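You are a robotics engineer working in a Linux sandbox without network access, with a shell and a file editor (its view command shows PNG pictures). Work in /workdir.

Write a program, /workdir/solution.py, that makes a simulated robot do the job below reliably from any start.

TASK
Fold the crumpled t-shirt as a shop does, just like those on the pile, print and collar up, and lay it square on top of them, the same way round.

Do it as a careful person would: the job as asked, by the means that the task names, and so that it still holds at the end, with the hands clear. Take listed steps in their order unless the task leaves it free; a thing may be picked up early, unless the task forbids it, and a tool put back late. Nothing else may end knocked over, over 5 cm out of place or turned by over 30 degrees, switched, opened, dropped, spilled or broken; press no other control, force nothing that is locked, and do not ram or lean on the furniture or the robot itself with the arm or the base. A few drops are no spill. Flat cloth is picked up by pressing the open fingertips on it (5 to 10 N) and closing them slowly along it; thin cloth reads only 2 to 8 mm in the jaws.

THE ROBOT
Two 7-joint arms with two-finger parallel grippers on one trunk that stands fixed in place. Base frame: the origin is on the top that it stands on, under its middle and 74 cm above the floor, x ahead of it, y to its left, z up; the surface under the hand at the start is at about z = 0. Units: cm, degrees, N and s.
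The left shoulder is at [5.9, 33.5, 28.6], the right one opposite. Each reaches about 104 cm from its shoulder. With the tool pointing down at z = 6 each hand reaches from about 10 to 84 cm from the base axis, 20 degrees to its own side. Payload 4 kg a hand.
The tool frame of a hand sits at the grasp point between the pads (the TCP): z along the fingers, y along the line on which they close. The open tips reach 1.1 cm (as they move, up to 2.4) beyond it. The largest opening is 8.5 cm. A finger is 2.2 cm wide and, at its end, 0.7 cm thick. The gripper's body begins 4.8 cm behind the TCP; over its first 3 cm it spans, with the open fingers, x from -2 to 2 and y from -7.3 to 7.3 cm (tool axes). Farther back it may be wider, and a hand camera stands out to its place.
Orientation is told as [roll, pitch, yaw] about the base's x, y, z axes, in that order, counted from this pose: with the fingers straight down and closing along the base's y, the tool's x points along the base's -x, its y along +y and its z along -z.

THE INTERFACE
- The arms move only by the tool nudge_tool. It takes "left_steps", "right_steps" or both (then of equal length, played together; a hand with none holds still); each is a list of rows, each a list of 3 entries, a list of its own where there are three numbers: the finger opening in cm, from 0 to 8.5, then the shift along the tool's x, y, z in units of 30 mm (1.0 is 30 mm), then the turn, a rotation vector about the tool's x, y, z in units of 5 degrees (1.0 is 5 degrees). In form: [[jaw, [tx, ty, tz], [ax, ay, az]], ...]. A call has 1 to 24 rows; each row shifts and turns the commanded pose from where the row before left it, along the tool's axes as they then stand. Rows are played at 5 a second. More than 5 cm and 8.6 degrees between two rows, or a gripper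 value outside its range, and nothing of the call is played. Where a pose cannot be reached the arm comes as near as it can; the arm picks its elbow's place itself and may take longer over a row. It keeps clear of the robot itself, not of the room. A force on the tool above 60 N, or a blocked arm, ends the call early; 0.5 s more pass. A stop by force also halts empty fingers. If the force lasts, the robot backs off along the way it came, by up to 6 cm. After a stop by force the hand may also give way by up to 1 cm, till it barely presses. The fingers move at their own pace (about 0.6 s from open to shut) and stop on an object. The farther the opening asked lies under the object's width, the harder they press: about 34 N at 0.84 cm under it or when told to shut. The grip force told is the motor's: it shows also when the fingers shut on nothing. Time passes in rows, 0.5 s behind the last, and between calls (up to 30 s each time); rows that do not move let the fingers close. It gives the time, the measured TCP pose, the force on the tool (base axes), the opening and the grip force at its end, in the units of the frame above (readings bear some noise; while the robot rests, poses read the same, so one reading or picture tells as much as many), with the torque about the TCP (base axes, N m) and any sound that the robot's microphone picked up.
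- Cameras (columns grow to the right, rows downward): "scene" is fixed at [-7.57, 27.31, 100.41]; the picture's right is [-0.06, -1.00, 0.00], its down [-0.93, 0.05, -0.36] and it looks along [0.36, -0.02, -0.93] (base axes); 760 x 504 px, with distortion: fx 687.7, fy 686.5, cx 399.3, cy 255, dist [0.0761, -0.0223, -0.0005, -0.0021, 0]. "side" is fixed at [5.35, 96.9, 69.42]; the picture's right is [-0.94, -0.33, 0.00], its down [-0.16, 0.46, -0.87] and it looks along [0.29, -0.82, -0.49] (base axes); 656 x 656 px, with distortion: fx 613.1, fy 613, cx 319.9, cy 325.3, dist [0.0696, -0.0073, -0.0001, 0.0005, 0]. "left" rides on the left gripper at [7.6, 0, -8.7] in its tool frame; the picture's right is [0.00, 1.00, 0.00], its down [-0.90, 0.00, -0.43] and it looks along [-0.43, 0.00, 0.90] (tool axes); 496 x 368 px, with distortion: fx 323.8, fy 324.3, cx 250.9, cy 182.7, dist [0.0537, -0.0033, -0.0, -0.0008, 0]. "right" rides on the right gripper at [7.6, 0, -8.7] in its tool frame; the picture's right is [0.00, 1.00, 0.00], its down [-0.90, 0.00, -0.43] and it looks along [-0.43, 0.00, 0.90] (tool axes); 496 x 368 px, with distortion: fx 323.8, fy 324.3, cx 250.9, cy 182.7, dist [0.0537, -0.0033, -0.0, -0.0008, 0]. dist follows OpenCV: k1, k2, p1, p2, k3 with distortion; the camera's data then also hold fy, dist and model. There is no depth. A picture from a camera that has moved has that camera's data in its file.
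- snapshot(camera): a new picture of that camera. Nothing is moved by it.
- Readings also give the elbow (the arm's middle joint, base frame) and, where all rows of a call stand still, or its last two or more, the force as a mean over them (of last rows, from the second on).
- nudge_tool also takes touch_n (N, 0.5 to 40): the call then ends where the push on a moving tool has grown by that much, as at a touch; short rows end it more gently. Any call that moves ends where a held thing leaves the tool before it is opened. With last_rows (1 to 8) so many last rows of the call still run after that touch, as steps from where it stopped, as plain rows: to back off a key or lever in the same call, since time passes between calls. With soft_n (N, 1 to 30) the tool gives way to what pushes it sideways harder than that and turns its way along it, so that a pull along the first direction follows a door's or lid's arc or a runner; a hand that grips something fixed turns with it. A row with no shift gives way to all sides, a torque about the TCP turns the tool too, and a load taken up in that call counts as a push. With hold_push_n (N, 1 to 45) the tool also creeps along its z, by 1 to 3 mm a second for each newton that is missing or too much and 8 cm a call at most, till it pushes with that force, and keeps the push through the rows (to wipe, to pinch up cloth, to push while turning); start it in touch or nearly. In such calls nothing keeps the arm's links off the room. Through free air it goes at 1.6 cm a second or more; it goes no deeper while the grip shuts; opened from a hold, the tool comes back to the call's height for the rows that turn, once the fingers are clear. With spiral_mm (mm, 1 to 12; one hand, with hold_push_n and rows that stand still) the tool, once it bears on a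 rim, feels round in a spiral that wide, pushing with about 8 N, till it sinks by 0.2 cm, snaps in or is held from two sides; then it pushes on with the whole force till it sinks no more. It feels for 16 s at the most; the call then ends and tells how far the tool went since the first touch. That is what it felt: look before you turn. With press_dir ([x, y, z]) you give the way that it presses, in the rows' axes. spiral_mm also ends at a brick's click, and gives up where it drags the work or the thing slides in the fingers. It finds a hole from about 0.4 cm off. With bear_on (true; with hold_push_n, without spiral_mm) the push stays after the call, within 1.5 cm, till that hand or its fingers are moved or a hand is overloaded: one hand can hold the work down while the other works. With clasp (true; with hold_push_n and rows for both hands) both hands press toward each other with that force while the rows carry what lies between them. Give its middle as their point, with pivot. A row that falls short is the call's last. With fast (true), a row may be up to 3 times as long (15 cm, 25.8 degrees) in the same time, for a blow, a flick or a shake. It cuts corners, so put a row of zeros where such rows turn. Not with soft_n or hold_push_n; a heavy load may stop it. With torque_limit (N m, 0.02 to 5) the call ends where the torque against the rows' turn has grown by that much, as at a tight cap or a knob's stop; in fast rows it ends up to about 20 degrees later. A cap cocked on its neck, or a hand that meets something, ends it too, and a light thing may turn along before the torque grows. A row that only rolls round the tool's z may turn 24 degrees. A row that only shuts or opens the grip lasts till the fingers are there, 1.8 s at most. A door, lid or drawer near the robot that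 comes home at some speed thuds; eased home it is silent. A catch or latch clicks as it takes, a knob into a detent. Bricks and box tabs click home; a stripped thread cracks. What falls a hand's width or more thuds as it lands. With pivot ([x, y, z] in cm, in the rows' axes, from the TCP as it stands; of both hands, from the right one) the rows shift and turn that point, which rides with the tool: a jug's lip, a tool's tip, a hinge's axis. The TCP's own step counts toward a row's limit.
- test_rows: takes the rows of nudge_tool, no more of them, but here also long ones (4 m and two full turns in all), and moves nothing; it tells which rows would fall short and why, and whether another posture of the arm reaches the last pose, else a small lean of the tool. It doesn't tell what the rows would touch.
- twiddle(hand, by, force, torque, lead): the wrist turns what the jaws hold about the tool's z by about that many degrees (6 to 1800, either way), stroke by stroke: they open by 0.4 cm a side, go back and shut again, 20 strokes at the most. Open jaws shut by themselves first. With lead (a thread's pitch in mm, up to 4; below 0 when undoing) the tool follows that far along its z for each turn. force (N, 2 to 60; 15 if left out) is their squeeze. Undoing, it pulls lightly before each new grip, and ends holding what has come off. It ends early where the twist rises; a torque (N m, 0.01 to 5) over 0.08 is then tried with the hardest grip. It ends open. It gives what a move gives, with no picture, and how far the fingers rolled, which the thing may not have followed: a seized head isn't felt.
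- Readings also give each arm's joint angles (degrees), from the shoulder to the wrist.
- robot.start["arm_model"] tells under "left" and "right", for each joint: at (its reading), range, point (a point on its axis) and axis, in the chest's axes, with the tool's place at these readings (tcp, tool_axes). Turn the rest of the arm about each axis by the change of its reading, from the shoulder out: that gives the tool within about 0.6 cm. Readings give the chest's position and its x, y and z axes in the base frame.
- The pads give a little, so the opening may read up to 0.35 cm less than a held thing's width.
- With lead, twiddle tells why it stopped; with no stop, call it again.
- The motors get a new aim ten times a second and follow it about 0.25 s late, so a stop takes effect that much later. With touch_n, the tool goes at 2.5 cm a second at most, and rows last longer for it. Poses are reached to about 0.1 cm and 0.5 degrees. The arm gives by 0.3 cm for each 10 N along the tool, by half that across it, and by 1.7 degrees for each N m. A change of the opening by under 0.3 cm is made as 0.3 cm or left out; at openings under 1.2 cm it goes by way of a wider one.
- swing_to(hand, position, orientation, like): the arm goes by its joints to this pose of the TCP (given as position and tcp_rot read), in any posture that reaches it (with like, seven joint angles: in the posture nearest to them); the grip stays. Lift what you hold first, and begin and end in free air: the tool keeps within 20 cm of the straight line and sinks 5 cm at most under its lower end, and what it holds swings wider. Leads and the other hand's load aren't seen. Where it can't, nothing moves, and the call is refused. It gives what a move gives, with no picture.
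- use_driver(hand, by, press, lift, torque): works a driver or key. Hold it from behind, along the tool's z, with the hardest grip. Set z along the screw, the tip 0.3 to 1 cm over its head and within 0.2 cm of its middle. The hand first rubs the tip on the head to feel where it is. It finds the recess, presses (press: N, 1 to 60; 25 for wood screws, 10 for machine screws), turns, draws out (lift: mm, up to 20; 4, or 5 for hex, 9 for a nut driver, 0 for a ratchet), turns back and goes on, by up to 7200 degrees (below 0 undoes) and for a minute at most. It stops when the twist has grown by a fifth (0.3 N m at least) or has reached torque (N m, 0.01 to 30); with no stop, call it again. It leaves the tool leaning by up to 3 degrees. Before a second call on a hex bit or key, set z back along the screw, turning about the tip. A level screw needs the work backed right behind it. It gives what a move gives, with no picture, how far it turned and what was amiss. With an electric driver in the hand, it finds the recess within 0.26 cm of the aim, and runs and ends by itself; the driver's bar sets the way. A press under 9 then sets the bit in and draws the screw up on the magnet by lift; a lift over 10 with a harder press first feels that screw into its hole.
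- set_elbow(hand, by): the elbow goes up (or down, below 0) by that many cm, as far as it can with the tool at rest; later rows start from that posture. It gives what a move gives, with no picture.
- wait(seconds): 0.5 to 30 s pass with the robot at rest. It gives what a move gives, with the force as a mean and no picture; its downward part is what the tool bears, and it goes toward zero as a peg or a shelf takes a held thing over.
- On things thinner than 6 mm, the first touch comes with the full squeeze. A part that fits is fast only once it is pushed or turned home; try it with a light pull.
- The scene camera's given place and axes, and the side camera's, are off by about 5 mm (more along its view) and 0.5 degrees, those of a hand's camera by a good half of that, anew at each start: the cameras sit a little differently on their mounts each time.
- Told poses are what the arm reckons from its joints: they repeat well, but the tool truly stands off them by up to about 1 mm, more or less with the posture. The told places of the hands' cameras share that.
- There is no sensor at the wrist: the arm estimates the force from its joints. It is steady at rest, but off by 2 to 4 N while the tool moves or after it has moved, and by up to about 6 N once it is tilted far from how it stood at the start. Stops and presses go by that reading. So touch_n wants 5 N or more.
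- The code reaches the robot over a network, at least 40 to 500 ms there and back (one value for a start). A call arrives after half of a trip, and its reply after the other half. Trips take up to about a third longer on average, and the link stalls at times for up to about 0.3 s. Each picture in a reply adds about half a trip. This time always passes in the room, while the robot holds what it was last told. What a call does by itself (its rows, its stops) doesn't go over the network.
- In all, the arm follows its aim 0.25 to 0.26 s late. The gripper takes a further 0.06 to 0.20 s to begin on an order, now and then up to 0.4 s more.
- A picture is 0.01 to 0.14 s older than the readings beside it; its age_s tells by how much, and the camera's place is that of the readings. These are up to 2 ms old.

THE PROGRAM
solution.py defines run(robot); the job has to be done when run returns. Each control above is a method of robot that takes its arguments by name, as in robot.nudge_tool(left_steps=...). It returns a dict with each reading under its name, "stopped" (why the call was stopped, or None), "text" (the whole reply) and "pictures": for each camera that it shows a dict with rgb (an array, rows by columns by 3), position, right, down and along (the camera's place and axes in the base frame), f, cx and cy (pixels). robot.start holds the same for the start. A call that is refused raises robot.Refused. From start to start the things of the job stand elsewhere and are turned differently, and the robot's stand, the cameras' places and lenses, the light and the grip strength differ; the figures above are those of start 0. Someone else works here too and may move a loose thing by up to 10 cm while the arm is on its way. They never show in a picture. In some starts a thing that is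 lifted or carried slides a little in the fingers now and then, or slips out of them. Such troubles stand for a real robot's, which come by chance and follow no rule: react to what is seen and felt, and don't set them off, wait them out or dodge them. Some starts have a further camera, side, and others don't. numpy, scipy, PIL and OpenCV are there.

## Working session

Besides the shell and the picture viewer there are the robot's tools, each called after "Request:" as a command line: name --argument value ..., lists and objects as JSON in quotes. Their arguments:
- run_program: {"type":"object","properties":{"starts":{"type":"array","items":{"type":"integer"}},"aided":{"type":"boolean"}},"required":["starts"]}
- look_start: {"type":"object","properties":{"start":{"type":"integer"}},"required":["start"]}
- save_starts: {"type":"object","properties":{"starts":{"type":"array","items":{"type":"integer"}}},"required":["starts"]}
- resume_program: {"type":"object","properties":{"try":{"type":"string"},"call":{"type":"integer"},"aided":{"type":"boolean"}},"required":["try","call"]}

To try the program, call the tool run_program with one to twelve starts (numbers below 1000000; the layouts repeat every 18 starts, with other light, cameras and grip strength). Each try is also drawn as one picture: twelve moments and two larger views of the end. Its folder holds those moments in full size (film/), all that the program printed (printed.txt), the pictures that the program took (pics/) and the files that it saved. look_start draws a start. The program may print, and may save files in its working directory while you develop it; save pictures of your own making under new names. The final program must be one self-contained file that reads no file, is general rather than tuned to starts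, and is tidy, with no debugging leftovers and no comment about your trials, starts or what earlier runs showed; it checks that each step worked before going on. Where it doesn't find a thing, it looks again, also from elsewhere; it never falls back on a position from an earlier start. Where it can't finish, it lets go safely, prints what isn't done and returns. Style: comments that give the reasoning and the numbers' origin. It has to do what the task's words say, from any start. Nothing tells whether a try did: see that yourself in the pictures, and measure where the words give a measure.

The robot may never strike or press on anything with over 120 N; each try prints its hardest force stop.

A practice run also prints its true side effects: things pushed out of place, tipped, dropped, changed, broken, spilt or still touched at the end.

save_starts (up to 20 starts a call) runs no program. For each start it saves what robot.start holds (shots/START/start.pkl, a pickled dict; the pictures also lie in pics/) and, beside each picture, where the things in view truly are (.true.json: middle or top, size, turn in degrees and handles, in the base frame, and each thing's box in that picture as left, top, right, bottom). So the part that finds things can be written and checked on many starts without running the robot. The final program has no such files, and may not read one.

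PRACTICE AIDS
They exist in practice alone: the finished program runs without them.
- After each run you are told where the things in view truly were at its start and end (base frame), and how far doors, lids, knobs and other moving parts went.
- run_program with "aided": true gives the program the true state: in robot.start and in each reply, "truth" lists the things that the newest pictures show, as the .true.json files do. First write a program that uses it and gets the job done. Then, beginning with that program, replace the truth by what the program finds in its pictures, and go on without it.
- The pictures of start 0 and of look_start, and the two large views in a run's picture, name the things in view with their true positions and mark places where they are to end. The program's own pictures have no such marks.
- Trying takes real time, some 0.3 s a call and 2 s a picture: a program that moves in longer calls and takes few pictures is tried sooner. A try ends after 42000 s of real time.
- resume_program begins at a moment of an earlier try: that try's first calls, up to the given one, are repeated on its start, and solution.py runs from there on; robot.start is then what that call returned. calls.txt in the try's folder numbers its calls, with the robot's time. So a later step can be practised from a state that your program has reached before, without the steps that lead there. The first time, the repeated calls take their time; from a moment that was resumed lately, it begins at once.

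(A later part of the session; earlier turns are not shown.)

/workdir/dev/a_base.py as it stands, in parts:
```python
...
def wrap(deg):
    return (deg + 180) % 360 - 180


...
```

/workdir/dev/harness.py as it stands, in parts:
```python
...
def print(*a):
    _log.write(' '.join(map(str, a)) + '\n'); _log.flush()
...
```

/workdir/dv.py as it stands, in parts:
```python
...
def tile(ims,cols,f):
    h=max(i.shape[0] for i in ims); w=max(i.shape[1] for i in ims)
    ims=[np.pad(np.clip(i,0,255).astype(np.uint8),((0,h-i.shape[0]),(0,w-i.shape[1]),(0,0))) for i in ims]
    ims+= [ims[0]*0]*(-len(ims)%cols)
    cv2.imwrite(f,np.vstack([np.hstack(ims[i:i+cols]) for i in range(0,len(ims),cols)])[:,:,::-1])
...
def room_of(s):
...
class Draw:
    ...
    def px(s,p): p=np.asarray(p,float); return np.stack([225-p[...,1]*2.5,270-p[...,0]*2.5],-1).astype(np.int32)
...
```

```bash
cd /workdir && cat dev/g_cloth.py dev/harness.py dev/r_state.py dev/y1.py; tail -5 runs/013_start17/calls.txt
```

```text
# ---------------------------------------------------------------- handling cloth

CLOSE_ROWS = [1, 1, 1, .75, .5, .25, 0]


def pinch(arms, carry, opening=3.5):
    """Brings the hands to the start of their tracks and pinches the cloth there; True if all hold some."""
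    arms.travel(carry.approach)
    arms.jaw.update({h: opening for h in carry.hands})
    # Aimed just over the cloth; the press itself finds it.
    arms.must_play({h: [(p + 3 * UP, R), (p, R)] for h, [(p, R)] in carry.paths(0, 1).items()})
    arms.work_jaws({h: [opening * part for part in CLOSE_ROWS] for h in carry.hands}, hold_push_n=7)
    weak = [h for h in holding(arms, carry.hands) if arms.state[h + '_finger_force'] < 12]
    if weak:
        arms.work_jaws({h: [0.35, 0] for h in weak})
    return len(holding(arms, carry.hands)) == len(carry.hands)


def holding(arms, hands):
    """Empty jaws read 0; the thinnest pinch of this cloth reads 1.5 mm."""
    return [h for h in hands if arms.gap(h) > 0.09]


def let_go(arms, hands, away=(0, 0), opening=3.):
    """Opens a little, so that the fingers do not shove the cloth, and draws them up and away."""
    arms.work_jaws({h: [opening] for h in hands})
    paths = {}
    for h in hands:
        p, R = arms.pose(h)
        paths[h] = [(p + at(away, 2), R), (p + at(away, max(6, APPROACH + TIP - p[2])), R)]
    arms.play(paths)


def set_down(arms, hand, depth):
    """After a slip: the hand that still holds the shirt lays it out alone, well inside the table."""
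    room, (p, R), tip = arms.room, arms.pose(hand), arms.tip(hand)
    lean = unit(-R[:2, 2]) * np.degrees(np.arccos(min(1, -R[2, 2])))
    yaw = told_angles((leaned(0, lean) @ TOOL_DOWN).T @ R)[2]
    places = Chart(tip[:2], 40, 0.25).cells().reshape(-1, 2)
    cost = np.maximum(16 - np.min(room.elbow_room(places), 0), 0) + np.linalg.norm(places - tip[:2], axis=1) / 12
    for place in places[np.argsort(cost + room.ease.low(hand, places))[:40:4]]:
        over = at(place, tip[2])
        tips = np.vstack([np.linspace(tip, over, 4), np.linspace(over, at(place, 5), 5)[1:]])
        carry = Carry(room, [Track(hand, Way(tips, 0, 0), yaw, lean)])
        if carry.slack > 0 and arms.find_ways(carry.rest, making_way=False) is not None:
            arms.travel(carry.rest)
            arms.play(carry.paths(1))
            break
    let_go(arms, [hand])


class Ease:
    """Maps of how far a hand must lean to work at a place: on the table, and at the height of a hanging shirt."""

    def __init__(self, room):
        self.chart, self.maps = Chart((10, 0), 96, 0.25), {}
        cells = self.chart.cells()
        near = room.elbow_room(cells)[1] > -16
        for hand, z in itertools.product(HANDS, (1, 42)):
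            xy = cells[near]
            out, cost = unit(xy - SHOULDER[hand][:2]), np.full(len(xy), 20.)
            for lean, side in itertools.product((0, -15, 15, -30, 30, -45), (60, 180, 300)):
                R = leaned(bearing(out.T) + side, out * lean)
                room_left = slack(room, hand, joints_for(hand, np.c_[xy, np.full(len(xy), z)], R))
                cost = np.minimum(cost, (lean / (25 if z < 9 else 45)) ** 2 + np.maximum(2 - room_left, 0) ** 2)
            self.maps[hand, z] = np.full(near.shape, 20.)
            self.maps[hand, z][near] = cost

    def low(self, hand, xy):
        return self.chart.read(self.maps[hand, 1], np.atleast_2d(xy))

    def high(self, hand, xy):
        return self.chart.read(self.maps[hand, 42], np.atleast_2d(xy))

    def pair(self, first, second):
        """For two hands that work side by side, each at its list of places."""
        costs = []
        for a, b in ((first, second), (second, first)):
            crossed = abs(wrap(bearing(np.atleast_2d(b[0] - a[0]).T) + 90))
            costs.append(sum(self.low('left', p) for p in a) / len(a) + sum(self.low('right', p) for p in b) / len(b)
                         + (np.maximum(crossed - 60, 0) / 40) ** 2)
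        return np.minimum(*costs)


class Lay:
    """Lifting the shirt by one or two points till it hangs, and laying it out by drawing it over the table.
    The lay's own frame has its origin where the hands end, and y toward where they go.

    points, closings: where the jaws pinch, and along which bearings they close.
    out: the bearing from the cloth to the held edge. Drawn that way, the shirt keeps its face up.
    span: the hands' distance with the edge taut; felt by force unless `known`.
    cover: points, in the lay's frame, that the cloth will cover.
    drag: how far its far end is drawn over the table, which pulls out its folds."""
    TOP = 8  # index of the point at which the shirt hangs and is stretched

    def __init__(self, points, closings, out, span, cover, flips=(False, True), known=False, splay=None,
                 lean=(0, 0), play=30, level=0., thick=0., drag=5.):
        self.points, self.closings, self.out, self.span = np.array(points), closings, out, span
        self.cover, self.flips, self.known, self.splay = cover, flips, known, splay
        self.lean, self.play, self.level, self.thick, self.drag = lean, play, level, thick, drag
        self.depth, self.two = -cover[:, 1].min(), len(points) == 2

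    def ways(self, end, toward, flip, long_way=False):
        n, turn = heading(toward), wrap(toward - self.out - 180 * flip)
        turn -= 360 * np.sign(turn) * long_way
        middle, edge = self.points.mean(0), self.points[-1] - self.points[0]
        apart = np.linalg.norm(edge)
        height, top = self.level + self.depth + 3, end - n * (self.depth + self.drag)
        over = middle - heading(self.out) * self.depth / 3 + 0.15 * (top - middle)
        loose = (min(apart, self.span) - 1 if self.known else np.clip(apart, 20, 0.75 * self.span)) if self.two else 0
        # Columns: the middle of the held edge, its height, the hands' distance, the part of the turn made.
        keys = np.array([[*middle, 0.5 + self.thick, apart, 0],
                         [*(0.85 * middle + 0.15 * over), 7, 0.7 * apart + 0.3 * loose, 0],
                         [*over, 0.85 * height, loose, 0.15], [*top, height, loose, 1], [*top, height, self.span, 1],
                         [*end, self.level + 1.5 + self.thick, self.span, 1]])
        steps = np.array([0, 1, 4, 7, self.TOP, 14])
        index = np.arange(steps[-1] + 1)
        rows = np.array([np.interp(index, steps, column) for column in keys.T]).T
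        along = heading(bearing(edge) + turn * rows[:, 4]).T * rows[:, 3:4] / 2
        # Turning the shirt over, the fingers turn over with its edge as far as they can.
        wish = flip * (np.interp(index, (0, 3), (self.lean[0], 0))[:, None] * heading(self.out)
                       + np.interp(index, (self.TOP + 1, 13), (0, self.lean[1]))[:, None] * n)
        ways = []
        for sign, closing in zip((-1, 1), self.closings):
            turns = turn * rows[:, 4]
            if self.splay:  # a crumpled corner is untwisted till it points out of the cloth
                into = bearing(-n * heading(self.splay)[0] - sign * unit(along[-1]) * heading(self.splay)[1])
                turns = turns + wrap(into - closing - turn) * np.minimum(index / 5, 1)
            ways.append(Way(np.c_[rows[:, :2] + sign * along, rows[:, 2]], turns, closing, self.play, wish))
        return ways

    def carry_to(self, room, end, toward, flip, orders=None, long_way=False):
        ways = self.ways(end, toward, flip, long_way)
        curtain = np.linspace(ways[0].tips, ways[-1].tips, 9)[:, 3:, :2].reshape(-1, 1, 2)
        if (np.linalg.norm(curtain - [(0, 0), (6, 33), (6, -33)], axis=-1) < (5, 7, 7)).any():
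            return None
        return plan_carry(room, ways, orders, tries=2 if orders else 4)

    def plan(self, room, merit=None, check=None):
        """Tries the placements with the most room and the least turning first. `merit` adds to their cost what
        comes next, `check` does so thoroughly for the few that are tried."""
        ends = np.array([(x, y) for x in range(-60, 91, 3) for y in range(-90, 91, 3)], float)
        ends = ends[np.min(room.elbow_room(ends), 0) > 1]
        ease, options, line = room.ease, [], bearing(self.points[-1] - self.points[0])
        last = self.cover[self.cover[:, 1] < 8 - self.depth] - (0, self.drag)
        for toward in room.angle + np.arange(0, 360, 15):
            n, axes = heading(toward), turn2(toward - 90)
            blocked, edge = room.elbow_room(ends[:, None] + self.cover @ axes.T)
            start = room.elbow_room(ends[:, None] + last @ axes.T)[0]
            cost = 7 * (np.maximum(4 - blocked, 0) ** 2).mean(1) + 2 * (np.maximum(7 - edge, 0) ** 2).mean(1) ** 0.8 \
                + 0.2 * (np.maximum(1 - start, 0) ** 2).mean(1) + (merit(ends, toward) if merit else 0)
            for flip, hands in itertools.product(self.flips, itertools.permutations(HANDS, len(self.points))):
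                turn = wrap(toward - self.out - 180 * flip)
                total, half = cost + (turn / 150) ** 2, heading(line + turn) * self.span / 2
                for hand, sign, point in zip(hands, (-1, 1), self.points):
                    total = total + ease.low(hand, ends + sign * half) + ease.low(hand, point) \
                        + ease.high(hand, ends + sign * half - n * (self.depth + self.drag))
                if self.two:  # the left hand had better stay on the left all through the turn
                    crossed = abs(wrap(line + np.linspace(0, turn, 5) + (90 if hands[0] == 'left' else -90)))
                    total = total + ((np.maximum(crossed - 60, 0) / 40) ** 2)[[0, -1]].sum() + 20 * (crossed.max() > 150)
                options += [(total[i], i, toward, flip, hands) for i in np.argsort(total)[:25]]
        best, tried = None, []
        for cost, i, toward, flip, hands in sorted(options):
            if any((flip, hands) == o[2:] and np.linalg.norm(ends[i] - o[0]) + abs(wrap(toward - o[1])) / 3 < 8 for o in tried):
                continue
            if len(tried) >= 45 or (best and (cost + 1 > best[0] or len(tried) > 16)):
                break
            tried.append((ends[i], toward, flip, hands))
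            carry = self.carry_to(room, ends[i], toward, flip, [hands])
            if carry:
                cost += carry.strain / 3 + (check(ends[i], toward) if check else 0)
                if best is None or cost < best[0]:
                    best = cost, carry, ends[i], toward, flip
        if best:
            self.cost, self.carry, self.end, self.toward, self.flip = best
        return best is not None

    def perform(self, arms, opening=3.5):
        """True if the shirt was held all the way. Leaves in `expected` the points where to look for it."""
        carry, hands = self.carry, self.carry.hands
        self.expected = self.covered(self.points.mean(0), self.out)
        if not pinch(arms, carry, opening):
            let_go(arms, hands)
            return False
        for first, end in ((1, self.TOP), (self.TOP, self.TOP + 1), (self.TOP + 1, None)):
            if first == self.TOP and self.two and not self.known:
                self.stretch(arms)
            else:
                arms.must_play(carry.paths(first, end), stride=4.4)
            held = holding(arms, hands)
            if len(held) < len(hands):
                if held and end:
                    set_down(arms, held[0], self.depth)
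                else:
                    let_go(arms, hands)
                self.expected = patch(arms.tip((held or hands)[0])[:2], 24)
                return False
        let_go(arms, hands, heading(self.toward))
        self.expected = self.covered(self.end, self.toward)
        return True

    def covered(self, end, toward):
        middle = self.cover.mean(0)
        xy = end + (middle + 1.15 * (self.cover - middle)) @ turn2(toward - 90).T
        return np.c_[xy, np.zeros(len(xy))]

    def stretch(self, arms):
        """Apart till the edge is taut; the stop comes 0.25 s late, and that much is given back."""
        carry = self.carry
        arms.play(carry.paths(self.TOP, self.TOP + 1), stride=1.5, touch_n=5)
        apart = arms.tip(carry.hands[1]) - arms.tip(carry.hands[0])
        self.held = np.linalg.norm(apart) - (2 if arms.state['stopped'] else 0)
        for t, sign in zip(carry.tracks, (1, -1)):
            t.tips[self.TOP:] += sign * unit(apart) * (self.span - self.held) / 2


def cover_of(polygon):
    """Points 5 cm apart that fill a polygon, with its corners."""
    polygon = np.asarray(polygon, float)
    chart = Chart(polygon.mean(0), 40, 0.2)
    return np.vstack([chart.cells()[chart.fill(polygon)], polygon])


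def fold_ways(points, targets, closings, level, lean, play=15):
    """Arcs over a fold line. They are flatter than circles, so that the part left lying is never pulled;
    the fingers turn over with the cloth as far as they can."""
    t = np.linspace(0, 1, 9)[:, None]
    ways = []
    for p, q, closing in zip(points, targets, closings):
        z = level[0] + (level[1] - level[0]) * t + 0.36 * np.linalg.norm(q - p) * np.sin(np.pi * t)
        ways.append(Way(np.hstack([p + (q - p) * (1 - np.cos(np.pi * t)) / 2, z]), 0, closing, play,
                        unit(q - p) * (lean[1] * t - lean[0] * (1 - t))))
    return ways


def fold_over(arms, carry, opening=3.5):
    """True if the cloth was held all the way."""
    if pinch(arms, carry, opening):
        arms.must_play(carry.paths(1), stride=3)
    held = holding(arms, carry.hands) == carry.hands
    let_go(arms, carry.hands, unit(carry.tracks[0].tips[-1, :2] - carry.tracks[0].tips[0, :2]) * held)
    return held


# ======== development harness (not part of the final program)
import time as _time, pickle as _pickle, traceback as _tb, sys as _sys, builtins as _bi
_log = open('log.txt', 'w'); _t0 = _time.time(); _count = [0]
def print(*a):
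    _log.write(' '.join(map(str, a)) + '\n'); _log.flush()
class _Spy:
    def __init__(s, r): s._r = r; s.start = r.start; s.Refused = r.Refused; s.truth = r.start.get('truth')
    def __getattr__(s, name):
        def call(**kw):
            _count[0] += 1
            try: l = getattr(s._r, name)(**kw)
            except s.Refused as e:
                _count[0] -= 1; print('   REFUSED', name, str(e)[:300]); raise
            if l.get('truth'): s.truth = l['truth']
            opts = {k: (len(v) if k.endswith('steps') else np.round(v).tolist() if k == 'like' else v) for k, v in kw.items() if k not in ('position', 'orientation')}
            print(f"   #{_count[0]} {name} {opts} t={l.get('t')} real={_time.time()-_t0:.0f} {l.get('stopped') or ''}")
            if 't' in l:
                for x in l['text'].splitlines():
                    if not x.startswith(('t:', 'left_', 'right_', 'chest')) and 'allow a turn' not in x: print('      !!', x)
                for h in HANDS:
                    if h + '_steps' in kw or kw.get('hand') == h:
                        print('       ', h, l[h + '_position'], l[h + '_tcp_rot'], 'F', l[h + '_force'], 'gap', l[h + '_finger_gap'], l[h + '_finger_force'], 'q', np.round(l[h + '_joint angles']).astype(int).tolist())
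                for t in l.get('truth') or []:
                    if 'neck' in t and name == 'nudge_tool': print('        truth', t['own_corners'], t['neck'], t['lies_open'], t['top_z'])
            return l
        return call
_picture = Arms.picture
def _saving_picture(self, name):
    cam = _picture(self, name)
    _pickle.dump(dict(cam, rgb=cam['rgb'].clip(0, 255).astype(np.uint8), hidden=np.packbits(cam['hidden']), truth=self.robot.truth, name=name), open('cam%03d.pkl' % _count[0], 'wb'))
    return cam
Arms.picture = _saving_picture
_run = run
def run(robot):
    try: _run(_Spy(robot))
    except Exception:
        print(_tb.format_exc()); _bi.print(_tb.format_exc()[-400:])


from numpy import array
ROOM={'angle': np.float64(0.0), 'axes': array([[ 1., -0.],
       [ 0.,  1.]]), 'lo': array([ -5., -54.]), 'hi': array([62., 72.]), 'corners': array([[ -5., -54.],
       [ 62., -54.],
       [ 62.,  72.],
       [ -5.,  72.]]), 'sides': [(array([-1., -0.]), np.float64(5.0)), (array([1., 0.]), np.float64(62.0)), (array([ 0., -1.]), np.float64(54.0)), (array([-0.,  1.]), np.float64(72.0))], 'back': 1, 'walls': [(array([1., 0.]), np.float64(63.0)), (array([ 0., -1.]), np.float64(69.0)), (array([-0.,  1.]), np.float64(87.0))]}
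def note(*a): print(*a)
_n = [0]
def tr(arms): return [t for t in arms.robot.truth or [] if 'neck' in t]
def look(arms, points, z=0.5, **options):
    shirt = see_shirt(arms, points, z, **options); t = tr(arms)
    print('SEE', _n[0], 'area %.0f blue %.0f' % (shirt.area, shirt.blue.sum() / 16), t and [t[0][k] for k in ('lies_open', 'own_corners', 'neck', 'top_z')]); _n[0] += 1
    return shirt
def resumed(robot):
    Room.add=lambda s,c:None; Room.fit=lambda s:None
    room=Room(); room.__dict__.update(ROOM); room.pile=Pile(np.array([25.5, -15.4])-2.25*heading(25.0),25.0,6.2)
    pics={h:robot.snapshot(camera=h)['pictures'][h] for h in HANDS}
    robot.start=dict(robot.start,pictures=pics); arms=Arms(robot,room)
    arms.state=robot.wait(seconds=0.5); arms.jaw={h:min(8.5,round(arms.gap(h),1)) if arms.gap(h)>1.2 else 0 for h in HANDS}
    return room,arms
def tuck_ways(points, out, profile, lean, level=0., taut=0.2, play=15):
    profile = np.array(profile, float); n = heading(out); k = len(profile)
    wish = np.interp(np.arange(k), (k - 6, k - 2), (0, lean))[:, None] * n
    return [Way(np.c_[p + profile[:, :1] * n + (np.arange(k) > 0)[:, None] * taut * unit(p - np.mean(points, 0)), profile[:, 1] + level * (np.arange(k) > 0)], 0, out, play, wish) for p in points]
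def peek(arms):
    arms.picture('scene')
def tuck(arms, carry, out, stops=(), opening=3.5):
    print('PLAN', carry.hands, 'strain %.1f slack %.1f' % (carry.strain, carry.slack), [t.leans[[0, -1]].round().tolist() for t in carry.tracks])
    print('pinch', pinch(arms, carry, opening))
    cuts = [1, *stops, None]
    for a, b in zip(cuts, cuts[1:]):
        arms.must_play(carry.paths(a, b), stride=3)
        for h in carry.hands: arms.picture(h)
    let_go(arms, carry.hands, 1.5 * heading(out), 2.2)
def run(robot):
    room, arms = resumed(robot)
    fit = Fit(look(arms, patch(np.array([35., 26.]), 27)))
    for side, drag in ((1, 4), (-1, 2)):
        out = fit.collar - 90 * side
        profile = [(0, .5), (-1.5, 3), (-5, 7), (-9, 12), (-13.5, 17), (-10, 13), (-7 + drag * .3, 9.5), (-4 + drag * .6, 6), (-1.5 + drag * .8, 3.5), (drag - .8, 2), (drag - .8, 1.2)]
        carry = plan_carry(room, tuck_ways(fit.world([(side * 9.4, -3.8), (side * 9.4, -38.3)]), out, profile, 25))
        tuck(arms, carry, out, (5, 8))
        fit.neck = fit.neck + drag * heading(out)
        fit = Fit(look(arms, outline_points(fit), 1.), fit); strip_report(fit)
106 255.0 s nudge_tool
107 258.8 s swing_to
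108 261.1 s swing_to
109 262.7 s nudge_tool
110 262.8 s snapshot
```

```bash
cd /workdir && cat dv.py mkres.py; cat dry.py | head -70; python3 - <<'E'
import pickle
t=pickle.load(open('tables.pkl','rb')); print(type(t), list(t.items())[:2] if isinstance(t,dict) else t[:2])
E
```

```text
import glob,pickle
for _f in sorted(glob.glob('/workdir/dev/[a-h]_*.py')): exec(open(_f).read())
def loadcam(f):
    c=pickle.load(open(f,'rb')); h,w=c['rgb'].shape[:2]
    c['hidden']=np.unpackbits(c['hidden'])[:h*w].reshape(h,w)>0; c['rgb']=c['rgb'].astype(np.float32); return c
def startcams(i):
    d=pickle.load(open(f'/workdir/shots/{i}/start.pkl','rb')); J={h:d[h+'_joint angles'] for h in HANDS}
    return {c:dict(p,rgb=balanced(p['rgb']),hidden=hidden_by_robot(p,c,J)) for c,p in d['pictures'].items()}
def tile(ims,cols,f):
    h=max(i.shape[0] for i in ims); w=max(i.shape[1] for i in ims)
    ims=[np.pad(np.clip(i,0,255).astype(np.uint8),((0,h-i.shape[0]),(0,w-i.shape[1]),(0,0))) for i in ims]
    ims+= [ims[0]*0]*(-len(ims)%cols)
    cv2.imwrite(f,np.vstack([np.hstack(ims[i:i+cols]) for i in range(0,len(ims),cols)])[:,:,::-1])
import json,time
def truth_of(s):
    T={}
    for f in sorted(glob.glob(f'/workdir/shots/{s}/pics/*.true.json')):
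        for t in json.load(open(f))['things']: T[tuple(t['centre'])]=t
    return list(T.values())
def room_of(s):
    import os
    f=f'/tmp/room{s}.pkl'
    room=Room()
    if os.path.exists(f): room.__dict__.update(pickle.load(open(f,'rb')))
    else:
        for c in list(startcams(s).values())+[loadcam(f) for f in sorted(glob.glob(f'/workdir/runs/007_start{s}/cam*.pkl'))]: room.add(c); room.fit()
        pickle.dump({k:v for k,v in room.__dict__.items() if k!='chart'},open(f,'wb'))
    T=truth_of(s); P=[t for t in T if 'folded' in t['name']]
    t=max(P,key=lambda t:t['centre'][2]) if P else dict(centre=[.9,52.1],yaw=74)
    room.pile=Pile(np.array(t['centre'][:2])-2.25*heading(t['yaw']+90),t['yaw']+90,6.2)
    return room,[t for t in T if 'neck' in t][0]
class Draw:
    def __init__(s,room,title=''):
        s.im=np.full((450,450,3),255,np.uint8); s.poly(room.corners,(150,150,150)); s.poly(room.pile.box(0),(0,150,150))
        s.line([room.pile.centre,room.pile.centre+11*heading(room.pile.collar)],(0,150,150))
        for p in((6,33),(6,-33),(0,0)): cv2.circle(s.im,tuple(s.px(p)),12,(0,0,0),1)
        n,o=room.sides[room.back]; t=np.array([-n[1],n[0]]); s.line([n*(o+2)-t*90,n*(o+2)+t*90],(150,80,0))
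        cv2.putText(s.im,title,(3,14),0,.45,(0,0,0),1)
    def px(s,p): p=np.asarray(p,float); return np.stack([225-p[...,1]*2.5,270-p[...,0]*2.5],-1).astype(np.int32)
    def poly(s,p,c): cv2.polylines(s.im,[s.px(np.asarray(p)[:,:2])],True,c,1)
    def line(s,p,c): cv2.polylines(s.im,[s.px(np.asarray(p)[:,:2])],False,c,1)
    def carry(s,c):
        for t in c.tracks:
            col=(255,0,0) if t.hand=='left' else (0,0,255); s.line(t.tips,col); cv2.circle(s.im,tuple(s.px(t.tips[0,:2])),3,col,-1)
from dv import *
import sys
run,s=sys.argv[1],int(sys.argv[2]); room=Room()
for c in list(startcams(s).values())+[loadcam(f) for f in sorted(glob.glob(f'runs/{run}_start{s}/cam*.pkl'))]: room.add(c); room.fit()
t=max([t for t in truth_of(s) if 'folded' in t['name']],key=lambda t:t['centre'][2])
D={k:getattr(room,k) for k in('angle','axes','lo','hi','corners','sides','back','walls')}
open('dev/r_state.py','w').write('''

from numpy import array
ROOM=%r
def note(*a): print(*a)
_n = [0]
def tr(arms): return [t for t in arms.robot.truth or [] if 'neck' in t]
def look(arms, points, z=0.5, **options):
    shirt = see_shirt(arms, points, z, **options); t = tr(arms)
    print('SEE', _n[0], 'area %%.0f blue %%.0f' %% (shirt.area, shirt.blue.sum() / 16), t and [t[0][k] for k in ('lies_open', 'own_corners', 'neck', 'top_z')]); _n[0] += 1
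    return shirt
def resumed(robot):
    Room.add=lambda s,c:None; Room.fit=lambda s:None
    room=Room(); room.__dict__.update(ROOM); room.pile=Pile(np.array(%r)-2.25*heading(%r),%r,6.2)
    pics={h:robot.snapshot(camera=h)['pictures'][h] for h in HANDS}
    robot.start=dict(robot.start,pictures=pics); arms=Arms(robot,room)
    arms.state=robot.wait(seconds=0.5); arms.jaw={h:min(8.5,round(arms.gap(h),1)) if arms.gap(h)>1.2 else 0 for h in HANDS}
    return room,arms
'''%(D,t['centre'][:2],t['yaw']+90,t['yaw']+90))
"""dry run of solution.py on a kinematic stand-in with an ideal shirt: dry.py starts..."""
import sys,os,pickle,time,numpy as np,cv2
sys.path.insert(0,'/workdir')
from fake import Fake
import dv
def dry(i,face_up=True):
    G={}; exec(open('/workdir/solution.py').read(),G)
    src,t=dv.room_of(i); P=G['PATTERN']; T2=G['turn2']; H=G['heading']
    S=dict(poly=np.array(t['centre'][:2])+np.array([H(a)*(11+2*np.cos(np.radians(4*a))) for a in range(0,360,10)]),blue=False,n=0,frame=None)
    def survey(arms):
        arms.room.__dict__.update({k:v for k,v in src.__dict__.items() if k not in('chart','pile')})
        arms.room.pile=G['Pile'](src.pile.centre-2.25*H(src.pile.collar),src.pile.collar,6.2); return np.array(t['centre'][:2])
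    G['survey']=survey; G['Room'].add=lambda s,c:None; G['Room'].fit=lambda s:None; G['note_pile']=lambda r,c:True
    def init(s,room,cams,near,z=.5):
        s.chart=ch=G['Chart'](near,62,4); s.mask=ch.fill(S['poly']); s.known=s.mask|True; s.rgb=np.zeros((ch.n,ch.n,3),np.float32)
        s.blue=G['shrink'](s.mask,40)&S['blue']; s.area=s.mask.sum()/16; s.points=ch.cells()[s.mask]; s.cut_off=[]; s.centre=s.points.mean(0)
        s.outline=ch.world(max(cv2.findContours(s.mask.astype(np.uint8),cv2.RETR_EXTERNAL,cv2.CHAIN_APPROX_NONE)[0],key=len)[:,0])
    G['Sighting'].__init__=init
    perform=G['Lay'].perform
    def lay(s,arms,*a,**k):
        r=perform(s,arms,*a,**k); A=T2(s.toward-90); S['last']=s
        if s.level>0: return r
        if not s.two: S['poly']=s.end+np.array([(0,2),(8,-10),(9,-25),(0,-43),(-8,-25),(-6,-10)])@A.T
        elif s.splay: S['poly']=s.end+np.array([(-23,1),(23,1),(19,-8),(15.8,-7),(15.8,-31),(-15.8,-31),(-15.8,-7),(-19,-8)])@A.T; S['blue']=face_up
        else:
            S['frame']=lambda xy:s.end-(np.asarray(xy)+(0,39.2))@A.T; S['local']=P.copy(); S['poly']=S['frame'](P); S['blue']^=bool(s.flip)
        return r
    G['Lay'].perform=lay
    fo=G['fold_over']
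    def fold_over(arms,carry,*a,**k):
        r=fo(arms,carry,*a,**k); o=S['frame']((0,0)); ex,ey=S['frame']((1,0))-o,S['frame']((0,1))-o
        d=carry.tracks[0].tips[-1,:2]-carry.tracks[0].tips[0,:2]; L=S['local']
        if abs(d@ex)>abs(d@ey): L[:,0]=np.maximum(L[:,0],-9.4) if d@ex>0 else np.minimum(L[:,0],9.4)
        else: L[:,1]=np.maximum(L[:,1],-21.9) if d@ey>0 else np.minimum(L[:,1],-19.3)
        S['poly']=S['frame'](L); return r
    G['fold_over']=fold_over
    r=Fake(i,G); r.st['stopped']=None; t0=time.time(); G['run'](r)
    print('==',i,'%.0f s'%(time.time()-t0)); os.system("grep -v '^   [ #]\\|^SEE\\|^STRIP\\|^held\\|^flat\\|^agree' log.txt | cut -c1-170")
    return G,S
if __name__=='__main__':
    os.chdir('/workdir'); 
    for i in map(int,sys.argv[1:]):
        os.makedirs(f'/tmp/fk{i}',exist_ok=True); dv.room_of(i); os.chdir(f'/tmp/fk{i}'); dry(i)
<class 'dict'> [(0, (np.float64(0.0), array([-11., -44.]), array([57., 77.]))), (1, (np.float64(44.0), array([-23., -94.]), array([44., 30.])))]
```

```bash
cd /workdir && cat dev/f_find.py dev/h_job.py
```

```text
# ---------------------------------------------------------------- finding the pile and the shirt

DISC_RADIUS = 4.68  # of the print's blue disc, measured on the pile's shirts


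def blue_pixels(rgb):
    r, g, b = np.moveaxis(cv2.GaussianBlur(np.asarray(rgb, np.float32), (0, 0), 1.0), -1, 0)
    return (b - g > 0.13 * b + 2) & (g - r > 0.2 * g) & (b > 45)


def read_prints(cam, centre, half, z):
    """Every whole print, taken to lie on the level z: (middle of its disc, bearing of the collar, radius)."""
    chart = Chart(centre, half, 5)
    rgb, free, blue, cloth = chart.warp(cam, z, cam['rgb'], ~cam['hidden'], blue_pixels(cam['rgb']), cloth_pixels(cam['rgb']))
    xy, found = chart.cells(), []
    blobs, count = ndimage.label(shrink(grow(blue * free > 0.5, 5), 5))
    for i in 1 + np.flatnonzero(np.bincount(blobs.ravel())[1:] > 20 * chart.scale ** 2):
        hull = cv2.convexHull(xy[blobs == i].astype(np.float32))
        moments, reach = cv2.moments(hull), cv2.minEnclosingCircle(hull)[1]
        middle, radius = np.array([moments['m10'], moments['m01']]) / moments['m00'], np.sqrt(moments['m00'] / np.pi)
        if not (3.5 < reach < 6.2 and radius > 0.85 * reach):
            continue
        # The text is a bar paler than the cloth, just beyond the disc on the side away from the collar.
        red = rgb[..., 0] / np.maximum(rgb[..., 1], 1)
        pale = np.clip((red - np.median(red[cloth > 0.5])) / 0.3, 0, 1) * (free > 0.5)
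        bar = np.array([(x, y) for x in np.arange(-5, 5.1, 0.5) for y in (-0.4, 0, 0.4)])

        def contrast(a, d):
            rows = [chart.read(pale, middle + (bar - (0, d + e)) @ turn2(a - 90).T).mean() for e in (0, -1.3, 1.4)]
            return rows[0] - max(rows[1:]), a, d

        _, a, d = max(contrast(a, d) for a in range(0, 360, 5) for d in radius * np.arange(1.2, 1.6, 0.1))
        strength, a, d = max(contrast(a + b, d + e) for b in range(-6, 7) for e in (-0.3, 0, 0.3))
        if strength > 0.3:
            found.append((middle, a + 2, reach))  # the letters' weight slants the bar by 2 degrees
    return found


class Pile:
    """The top shirt of the pile; its y axis points to the collar."""
    size = np.array([18.9, 22.9])
    DISC_AT = -2.25  # where a folded shirt's print lies along its length

    def __init__(self, disc_middle, collar, top):
        self.collar, self.top, self.axes = collar, top, turn2(collar - 90)
        self.centre = disc_middle - self.DISC_AT * heading(collar)

    def local(self, xy):
        return (xy - self.centre) @ self.axes

    def world(self, xy):
        return self.centre + np.asarray(xy) @ self.axes.T

    def box(self, margin):
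        return self.world(np.array([(-1, -1), (1, -1), (1, 1), (-1, 1)]) * (self.size / 2 + margin))

    def covers(self, cam):
        """The pixels of a picture that the pile may fill; its lower shirts stand out by up to a centimetre."""
        outline = project(cam, [at(xy, z) for xy in self.box(0.9) for z in (0, self.top - 1)])
        mask = np.zeros(cam['hidden'].shape, np.uint8)
        if outline.min() > -5e3:
            cv2.fillConvexPoly(mask, cv2.convexHull(outline.astype(np.int32)), 1)
        return mask > 0


def piles_in(cam, centre, half):
    """The prints that lie well above the table, in the middle of a cloth rectangle of a folded shirt's size."""
    found, cloth = [], ndimage.binary_fill_holes(cloth_pixels(cam['rgb']))
    for middle, collar, radius in read_prints(cam, centre, half, 6):
        # A print that looks larger than it is lies nearer to the camera.
        eye, nearer = cam['position'], DISC_RADIUS / radius
        top = eye[2] - (eye[2] - 6) * nearer
        level = (top + 6) / 2 if eye[2] < 55 else 6
        pile = Pile(eye[:2] + (middle - eye[:2]) * (eye[2] - level) / (eye[2] - 6), collar, level)
        ring = np.vstack([np.linspace(a, b, 8) for a, b in zip(pile.box(-2.8), np.roll(pile.box(-2.8), 1, 0))])
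        u, v = project(cam, np.c_[ring, np.full(len(ring), level)]).T
        seen = ndimage.map_coordinates((~cam['hidden']).astype(float), [v, u], order=0) > 0
        if seen.mean() > 0.6 and ndimage.map_coordinates(cloth.astype(float), [v, u], order=0)[seen].mean() > 0.7:
            found.append(pile)
    return found


class Sighting:
    """The shirt as seen from above, put together from one or more pictures."""

    def __init__(self, room, cams, near, z=0.5):
        self.chart = chart = Chart(near, 62, 4)
        self.known, cloth, self.blue = np.zeros((3, chart.n, chart.n), bool)
        self.rgb = np.zeros((chart.n, chart.n, 3), np.float32)
        on_table = grow(chart.fill(room.corners), 10 * chart.scale)
        for cam in cams:
            pile = room.pile.covers(cam)
            teal = cloth_pixels(cam['rgb']) & ~pile
            free = ~cam['hidden'] | teal  # nothing on the robot is teal
            rgb, free, teal, blue = chart.warp(cam, z, cam['rgb'], free, teal, blue_pixels(cam['rgb']) & teal)
            new = (free > 0.99) & ~self.known
            self.rgb[new], cloth[new], self.blue[new] = rgb[new], teal[new] > 0.5, blue[new] > 0.5
            self.known |= new
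        # White and orange of the print are holes in the teal; a gap in the cloth that shows the table is larger.
        parts, count = ndimage.label(grow(shrink(cloth & on_table, 2), 2))
        sizes = np.bincount(parts.ravel(), minlength=2)[1:] / chart.scale ** 2
        self.mask = ndimage.binary_fill_holes(grow(parts == 1 + sizes.argmax(), 2) & cloth) if sizes.max() > 100 else parts < 0
        self.blue &= shrink(self.mask, 2)
        self.area = self.mask.sum() / chart.scale ** 2
        self.points = chart.cells()[self.mask]
        self.cut_off = chart.cells()[grow(self.mask, 2) & ~self.known]
        if self.area:
            self.centre = self.points.mean(0)
            contours = cv2.findContours(self.mask.astype(np.uint8), cv2.RETR_EXTERNAL, cv2.CHAIN_APPROX_NONE)[0]
            self.outline = chart.world(max(contours, key=len)[:, 0])

    def inside(self, xy, margin):
        """The nearest point that lies this far inside the outline."""
        core = self.chart.cells()[shrink(self.mask, margin * self.chart.scale)]
        return core[np.linalg.norm(core - xy, axis=1).argmin()]

    def tip_near(self, xy, radius=5.):
        """The outline's sharpest point within this radius, and the direction from it into the cloth."""
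        apart = np.linalg.norm(self.outline - xy, axis=1)
        nearby = self.outline[apart <= max(radius, apart.min())]
        inside = np.linalg.norm(self.points[::3] - nearby[:, None], axis=-1) < 5
        best = inside.sum(1).argmin()
        return nearby[best], unit(self.points[::3][inside[best]].mean(0) - nearby[best])


def note_pile(room, cam):
    """Someone may have moved the pile: take it from any picture that shows it well."""
    found = [p for p in piles_in(cam, room.pile.centre, 26) if np.linalg.norm(p.centre - room.pile.centre) < 14]
    if found:
        room.pile = min(found, key=lambda p: np.linalg.norm(p.centre - room.pile.centre))
    return bool(found)


def survey(arms):
    """Finds the table and the pile; returns where the shirt is."""
    room, pictures = arms.room, arms.robot.start['pictures']
    cams = [arms.mark(name, pictures[name]) for name in ('scene', 'side', 'left', 'right') if name in pictures]
    for cam in cams:
        room.add(cam)
        room.fit()
    chart, visited = room.chart, []
    cells = chart.cells()
    for _ in range(9):
        piles = [p for cam in cams[::-1] for p in piles_in(cam, room.corners.mean(0), 80)]
        room.pile = piles[0] if piles else None
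        on_table = grow(chart.fill(room.corners), 4)
        seen, cloth = np.zeros((2, chart.n, chart.n))
        for cam in cams:
            free = ~cam['hidden'] & ~(room.pile.covers(cam) if room.pile else False)
            free, teal = chart.warp(cam, 2, free, cloth_pixels(cam['rgb']) & free)
            seen, cloth = seen + free, cloth + teal
        parts, count = ndimage.label(shrink(on_table & (cloth > 0.5 * seen + 0.1), 1))
        blobs = sorted((cells[parts == i + 1] for i in range(count)), key=len, reverse=True)
        blobs = [b.mean(0) for b in blobs if len(b) > 25]
        if room.pile and blobs:
            return blobs[0]
        # Something is missing: look at any cloth not yet seen from above, then at the largest unseen part of the table.
        unseen = ndimage.uniform_filter((grow(on_table, 8) & (seen < 0.5)) + 0.01 * on_table, 31) * shrink(on_table, 10)
        for place in visited:
            unseen[np.linalg.norm(cells - place, axis=-1) < 18] = 0
        places = [b for b in blobs if all(np.linalg.norm(b - v) > 12 for v in visited)]
        visited.append(places[0] if places else cells.reshape(-1, 2)[unseen.argmax()])
        cams.append(look_at(arms, patch(visited[-1], 24)))
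        room.fit()
    raise Trouble('the %s was not found' % ('shirt' if room.pile else 'pile'))


def see_shirt(arms, points, z=0.5, heights=(52, 60, 68)):
    """Looks at the shirt from above, again and from elsewhere till all of it has been seen."""
    room, cams, near = arms.room, [], points.mean(0)[:2]
    for attempt in range(4):
        cams.append(look_at(arms, points, heights, avoid=[c['position'] for c in cams]))
        room.fit()
        note_pile(room, cams[-1])
        shirt = Sighting(room, cams, near, z)
        if shirt.area and len(shirt.cut_off) < 24:
            return shirt
        if shirt.area:
            points = np.vstack([patch(xy, 7) for xy in shirt.cut_off[::1 + len(shirt.cut_off) // 5]] + [patch(shirt.centre, 8)])
        else:
            points = patch(near + 18 * heading(120 * attempt), 25)
    if shirt.area:
        return shirt
    raise Trouble('the shirt was not found')


# The right half of the flat shirt, measured from above: x across, y toward the collar, 0 at the neck's middle.
HALF = np.array([(0, 0), (3.5, 0.2), (5.2, 1.0), (13.5, -2.8), (24.2, -10), (19, -18), (15.8, -16.6), (15.8, -41.2)])
PATTERN = np.vstack([HALF, HALF[:0:-1] * (-1, 1)])
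HALF_WIDTH, LENGTH = 15.8, 41.2


class Fit:
    """The pattern laid over a sighting so that as much of their outlines agree as can. Folds only take cloth
    away from the pattern, so outline that falls inside it costs nothing and outline outside it does."""
    sheet = Chart((0, -20), 60, 4)
    inside = sheet.fill(PATTERN)
    distance = (ndimage.distance_transform_edt(~inside) - ndimage.distance_transform_edt(inside)) / sheet.scale

    def __init__(self, shirt, before=None):
        """With `before`, the shirt has been folded where it lay, and the fit is only touched up."""
        self.shirt, edge = shirt, shirt.outline[::3]

        def loss(pose):
            return -self.merit(self.sheet.read(self.distance, (edge - pose[:2]) @ turn2(pose[2])), 0.9).sum()

        starts = [np.r_[before.neck, before.collar - 90]] if before else self.guesses(edge)
        best = min((minimize(loss, p, method='Nelder-Mead',
                             options=dict(initial_simplex=p + np.eye(4, 3) * (1, 1, 3), xatol=.05, fatol=.05))
                    for p in starts), key=lambda r: r.fun)
        self.neck, self.collar, self.axes = best.x[:2], best.x[2] + 90, turn2(best.x[2])
        self.agreement, self.outline = -best.fun / len(edge), self.local(shirt.outline)

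    def guesses(self, edge):
        grid, trials = Chart(self.shirt.centre, 50, 1), []
        drawn = np.zeros((grid.n, grid.n), np.float32)
        np.add.at(drawn, tuple(np.clip(np.round(grid.pixel(edge)), 0, grid.n - 1).astype(int).T[::-1]), 1)
        wide, offsets = self.merit(self.distance, 1.4), Chart((0, 0), 68, 1).cells()
        for angle in range(0, 360, 6):
            scores = cv2.matchTemplate(self.sheet.read(wide, offsets @ turn2(angle) + (0, -20)), drawn, cv2.TM_CCORR)
            row, column = np.unravel_index(scores.argmax(), scores.shape)
            middle = self.shirt.centre - (np.array([column, row]) - (len(scores) - 1) / 2)
            trials.append((scores.max(), *(middle + 20 * heading(angle + 90)), angle))
        return [np.array(t[1:]) for t in sorted(trials, reverse=True)[:5]]

    @staticmethod
    def merit(distance, width):
        return np.exp(-(distance / width) ** 2 / 2) - 0.35 * np.clip(distance - 1, 0, 5)

    def world(self, xy):
        return self.neck + np.asarray(xy, float) @ self.axes.T

    def local(self, xy):
        return (xy - self.neck) @ self.axes

    def shown(self, *corners, within=1.5):
        """The part of this run of the pattern's outline that the sighting's outline follows."""
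        points = self.world(np.vstack([np.linspace(a, b, 2 + int(np.linalg.norm(np.subtract(a, b)))) for a, b in zip(corners, corners[1:])]))
        return (np.linalg.norm(points[:, None] - self.shirt.outline, axis=-1).min(1) < within).mean()

    def side_at(self, side, y):
        """How far out the cloth reaches on this side (1 or -1) at this y."""
        near = self.outline[abs(self.outline[:, 1] - y) < 1]
        return (side * near[:, 0]).max() if len(near) else 0.

    def end_at(self, end, x):
        """The y that the cloth reaches at this x, toward the collar (1) or the hem (-1)."""
        near = self.outline[abs(self.outline[:, 0] - x) < 1]
        return end * (end * near[:, 1]).max() if len(near) else -20.

    def farthest(self, direction, near, radius):
        """The outline's point round `near` that lies farthest in this direction."""
        apart = np.linalg.norm(self.outline - near, axis=1)
        nearby = self.outline[apart <= max(radius, apart.min() + 2)]
        reach = nearby @ unit(direction)
        return nearby[reach > reach.max() - 0.4].mean(0)


# ---------------------------------------------------------------- the job

V = dict(hem='A', side='X', half='hem', hands=1, lean=35)
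FOLD_AT = 9.4  # the side folds, from the middle: half the pile's width
SIDES = (-1, 1)


def note(*what):
    pass


def hem_lay(fit, flip):
    inset, closing = {'A': ((2., 2.), 45), 'B': ((2.5, 1.4), 0), 'C': ((1.5, 2.3), 90)}[V['hem']]
    corners = [fit.farthest((s, -1), (s * HALF_WIDTH, -LENGTH), 5) for s in SIDES]
    points = [fit.shirt.inside(fit.world(c + np.multiply(inset, (-s, 1))), 1.2) for c, s in zip(corners, SIDES)]
    out = bearing(points[1] - points[0]) - 90
    return Lay(points, [out + 90 - s * closing for s in SIDES], out, 30,
               cover_of((PATTERN + (0, LENGTH - 2)) * (0.95, -1)), flips=(flip,), lean=(V['lean'], V['lean']), play=15)


def corner_lay(shirt, places, span=47, depth=30):
    """By the two tips near these places."""
    tips, intos = zip(*(shirt.tip_near(p) for p in places))
    points = [tip + 2.8 * into for tip, into in zip(tips, intos)]
    out = bearing(points[1] - points[0]) + 90
    out += 180 * ((shirt.centre - points[0]) @ heading(out) > 0)
    return Lay(points, [bearing(into) for into in intos], out, span,
               cover_of([(-23, 1), (23, 1), (16, -8), (16, -depth), (-16, -depth), (-16, -8)]), splay=60)


def tip_lay(shirt, place):
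    """By the one tip near this place; whatever then trails is a corner."""
    tip, into = shirt.tip_near(place)
    return Lay([tip + 2.8 * into], [bearing(into)], bearing(-into), 0,
               cover_of([(-3, 2), (3, 2), (11, -22), (9, -43), (-9, -43), (-11, -22)]), flips=(False,), play=45)


def side_fold_ways(world, collar, side, corner, sleeve, second):
    inset = {'X': (2.2, 1.8), 'Y': (1.4, 2.6)}[V['side']]
    points = np.array([corner + (-side * inset[0], inset[1]), sleeve - (side * 2.5, 0)])
    # The pleat in the jaws takes up some cloth, so the hands stop that much short of the mirrored place.
    targets = points * (-1, 1) + (side * (2 * FOLD_AT + 1.0), 0)
    return fold_ways(world(points), world(targets), [collar + 90 * (V['side'] == 'X')] * 2, (0.5, 1.8 + 0.7 * second),
                     (V['lean'], V['lean']))


def half_fold_ways(world, collar, middle, hem, xs):
    if V['half'] == 'hem':
        points, targets = [(middle + x, hem + 2.2) for x in xs], [(middle + x, -4.5) for x in xs]
    else:
        points, targets = [(middle + x, -2.6) for x in xs], [(middle + x, -38.6) for x in xs]
    ways = fold_ways(world(points), world(targets), [collar] * len(xs), (1., 3.), (0, V['lean']))
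    return ways


def folding_cost(room, ends, toward):
    """How awkward the three folds would be after a hem lay that ends at these places."""
    def place(x, y):
        return ends + np.array([x, -(y + LENGTH - 2)]) @ turn2(toward - 90).T

    return (sum(room.ease.pair([place(14 * s, -39), place(6 * s, -39)], [place(21 * s, -11), place(-2 * s, -11)]) for s in SIDES)
            + room.ease.pair([place(-6, -39), place(-6, -4)], [place(6, -39), place(6, -4)]))


def folding_check(room, end, toward):
    def world(xy):
        return end - (np.asarray(xy) + (0, LENGTH - 2)) @ turn2(toward - 90).T

    cost = 0
    for ways in [side_fold_ways(world, toward + 180, s, np.array([s * HALF_WIDTH, -LENGTH]), np.array([s * 23, -10.]), 0) for s in SIDES] \
            + [half_fold_ways(world, toward + 180, 0, -LENGTH, (-6.3, 6.3))]:
        carry = plan_carry(room, ways, tries=1)
        cost += carry.strain / 6 if carry else 6
    return cost


def lies_flat(fit):
    sides = [fit.side_at(s, y) for s in SIDES for y in (-20, -26, -32)]
    hem = [fit.end_at(-1, x) for x in (-9, 0, 9)]
    note('flat?', np.round(sides, 1), np.round(hem, 1), round(fit.shown(*PATTERN[[-3, -2, -1, 0, 1, 2, 3]], within=1.8), 2))
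    return (fit.shown(*PATTERN[[-3, -2, -1, 0, 1, 2, 3]], within=1.8) > 0.85 and min(sides) > HALF_WIDTH - 2.5
            and max(hem) < 4.5 - LENGTH)


def next_lay(room, shirt, fit, rounds):
    """The first of the promising lays for which there is room."""
    face_up = shirt.blue.sum() > 4 * shirt.chart.scale ** 2
    hem = fit.shown((-HALF_WIDTH, -LENGTH), (HALF_WIDTH, -LENGTH), within=1.8)
    note('agreement %.2f hem %.2f face_up %s' % (fit.agreement, hem, face_up))
    if fit.agreement > 0.4 and (hem > 0.8 or lies_flat(fit)):
        lay = hem_lay(fit, face_up)
        if lay.plan(room, lambda ends, toward: folding_cost(room, ends, toward), lambda end, toward: folding_check(room, end, toward)):
            return lay, 'hem'
    sleeves = fit.world([(-23, -10), (23, -10)])
    hull = cv2.convexHull(shirt.outline.astype(np.float32))[:, 0]
    ends = hull[list(np.unravel_index(np.linalg.norm(hull[:, None] - hull, axis=-1).argmax(), (len(hull),) * 2))]
    if shirt.area > 760 and fit.agreement > 0.4 and np.linalg.norm(sleeves[:, None] - shirt.outline, axis=-1).min(1).max() < 7:
        ends = sleeves
    if np.linalg.norm(ends[0] - ends[1]) > 33:
        lay = corner_lay(shirt, ends)
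        if lay.plan(room):
            return lay, 'corners'
    for place in sorted(ends, key=lambda p: -np.linalg.norm(p - shirt.centre)):
        lay = tip_lay(shirt, place)
        if lay.plan(room, lambda ends, toward: 2 * room.ease.pair([ends], [ends - 38 * heading(toward)])):
            return lay, 'tip'
    raise Trouble('no corner of the shirt is within reach')


def look(arms, points, z=0.5, **options):
    return see_shirt(arms, points, z, **options)


def spread_out(arms, shirt):
    """Lays the shirt out again and again till it is flat and face down."""
    for rounds in range(7):
        fit = Fit(shirt)
        if shirt.area > 1100 and lies_flat(fit) and shirt.blue.sum() < 4 * shirt.chart.scale ** 2:
            return fit
        lay, kind = next_lay(arms.room, shirt, fit, rounds)
        note('LAY', kind, 'cost %.1f' % lay.cost, lay.end, lay.toward, 'flip', lay.flip, 'strain %.1f slack %.1f' % (lay.carry.strain, lay.carry.slack))
        note('held', lay.perform(arms), getattr(lay, 'held', None))
        shirt = look(arms, lay.expected)
    raise Trouble('the shirt would not lie flat')


def strip_report(fit):
    note('STRIP', [np.round([fit.side_at(s, y) for y in (-4, -10, -16, -22, -28, -34, -38)], 1).tolist() for s in SIDES],
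         np.round([fit.end_at(-1, x) for x in (-6, 0, 6)], 1), np.round([fit.end_at(1, x) for x in (-6, 0, 6)], 1))


def outline_points(fit):
    xy = fit.shirt.centre + 1.1 * (fit.shirt.outline[::20] - fit.shirt.centre)
    return np.c_[xy, np.zeros(len(xy))]


def fold(arms, fit):
    room = arms.room
    for second, side in enumerate(SIDES):
        for attempt in range(2):
            corner = fit.farthest((side, -1), (side * HALF_WIDTH, -LENGTH), 6)
            sleeve = fit.farthest((side, 0), (side * 22, -10), 7)
            ways = side_fold_ways(fit.world, fit.collar, side, corner, sleeve, second)
            carry = plan_carry(room, ways)
            note('SIDE', side, corner.round(1), sleeve.round(1), carry and (round(carry.strain, 1), [t.leans[[0, -1]].round().tolist() for t in carry.tracks]))
            if not carry:
                for w in ways:
                    w.play = 45
                carry = plan_carry(room, ways, tries=6)
            held = all(c and fold_over(arms, c) for c in ([carry] if carry else [plan_carry(room, [w]) for w in ways]))
            fit = Fit(look(arms, outline_points(fit), 1.), fit)
            strip_report(fit)
            if held:
                break
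    middle = np.mean([fit.side_at(1, y) - fit.side_at(-1, y) for y in (-36, -33)]) / 2
    for attempt in range(2):
        hem = max(fit.end_at(-1, middle + x) for x in (-6, 6))
        carry = plan_carry(room, half_fold_ways(fit.world, fit.collar, middle, hem, (-6.3, 6.3))) \
            or plan_carry(room, half_fold_ways(fit.world, fit.collar, middle, hem, (0,)))
        note('HALF', middle, hem, carry.hands, round(carry.strain, 1), [t.leans[[0, -1]].round().tolist() for t in carry.tracks])
        if fold_over(arms, carry):
            break
    fit.shirt = look(arms, outline_points(fit), 1.5)
    fit.outline = fit.local(fit.shirt.outline)
    strip_report(fit)
    return fit


def put_on_pile(arms, fit):
    room, flip = arms.room, V['half'] == 'hem'
    note_pile(room, look_at(arms, patch(room.pile.centre, 16, room.pile.top), heights=(38, 44)))
    end = -1 if flip else 1
    edge = np.mean([fit.end_at(end, x) for x in (-5, 0, 5)])
    middle = np.mean([fit.side_at(1, y) - fit.side_at(-1, y) for y in edge - end * np.array([3, 5, 7])]) / 2
    for xs in ((-6.2, 6.2), (0,))[2 - V['hands']:]:
        lay = Lay(fit.world([(middle + x, edge - 2 * end) for x in xs]), [fit.collar] * len(xs), fit.collar + 180 * flip, 2 * xs[-1],
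                  cover_of([(-9, 2), (9, 2), (9, -20), (-9, -20)]), known=True, lean=(0, V['lean']), play=0, level=room.pile.top, thick=1., drag=3)
        lay.end, lay.toward = room.pile.world((0, -10)), room.pile.collar + 180
        lay.carry = lay.carry_to(room, lay.end, lay.toward, flip) or lay.carry_to(room, lay.end, lay.toward, flip, long_way=True)
        if lay.carry:
            break
    note('CARRY', lay.carry.hands, round(lay.carry.strain, 1), [t.leans[[0, -1]].round().tolist() for t in lay.carry.tracks])
    note('held', lay.perform(arms, 4.))


def run(robot):
    room = Room()
    arms = Arms(robot, room)
    near = survey(arms)
    shirt = look(arms, patch(near, 20), 1.5)
    room.ease = Ease(room)
    put_on_pile(arms, fold(arms, spread_out(arms, shirt)))
```

```bash
cd /workdir && cat > t_lay.py <<'E'
from dv import *
ims=[]
for s in range(18):
    room,t=room_of(s); d=Draw(room,f'{s} collar {wrap(room.pile.collar):.0f} at {room.pile.centre.round()}')
    cv2.circle(d.im,tuple(d.px(t['centre'][:2])),25,(255,0,0),1)
    d.im=cv2.resize(d.im,(330,330),interpolation=cv2.INTER_AREA); ims.append(d.im)
tile(ims,6,'view/a.png')
E
python3 t_lay.py
```

```text
(no output)
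```

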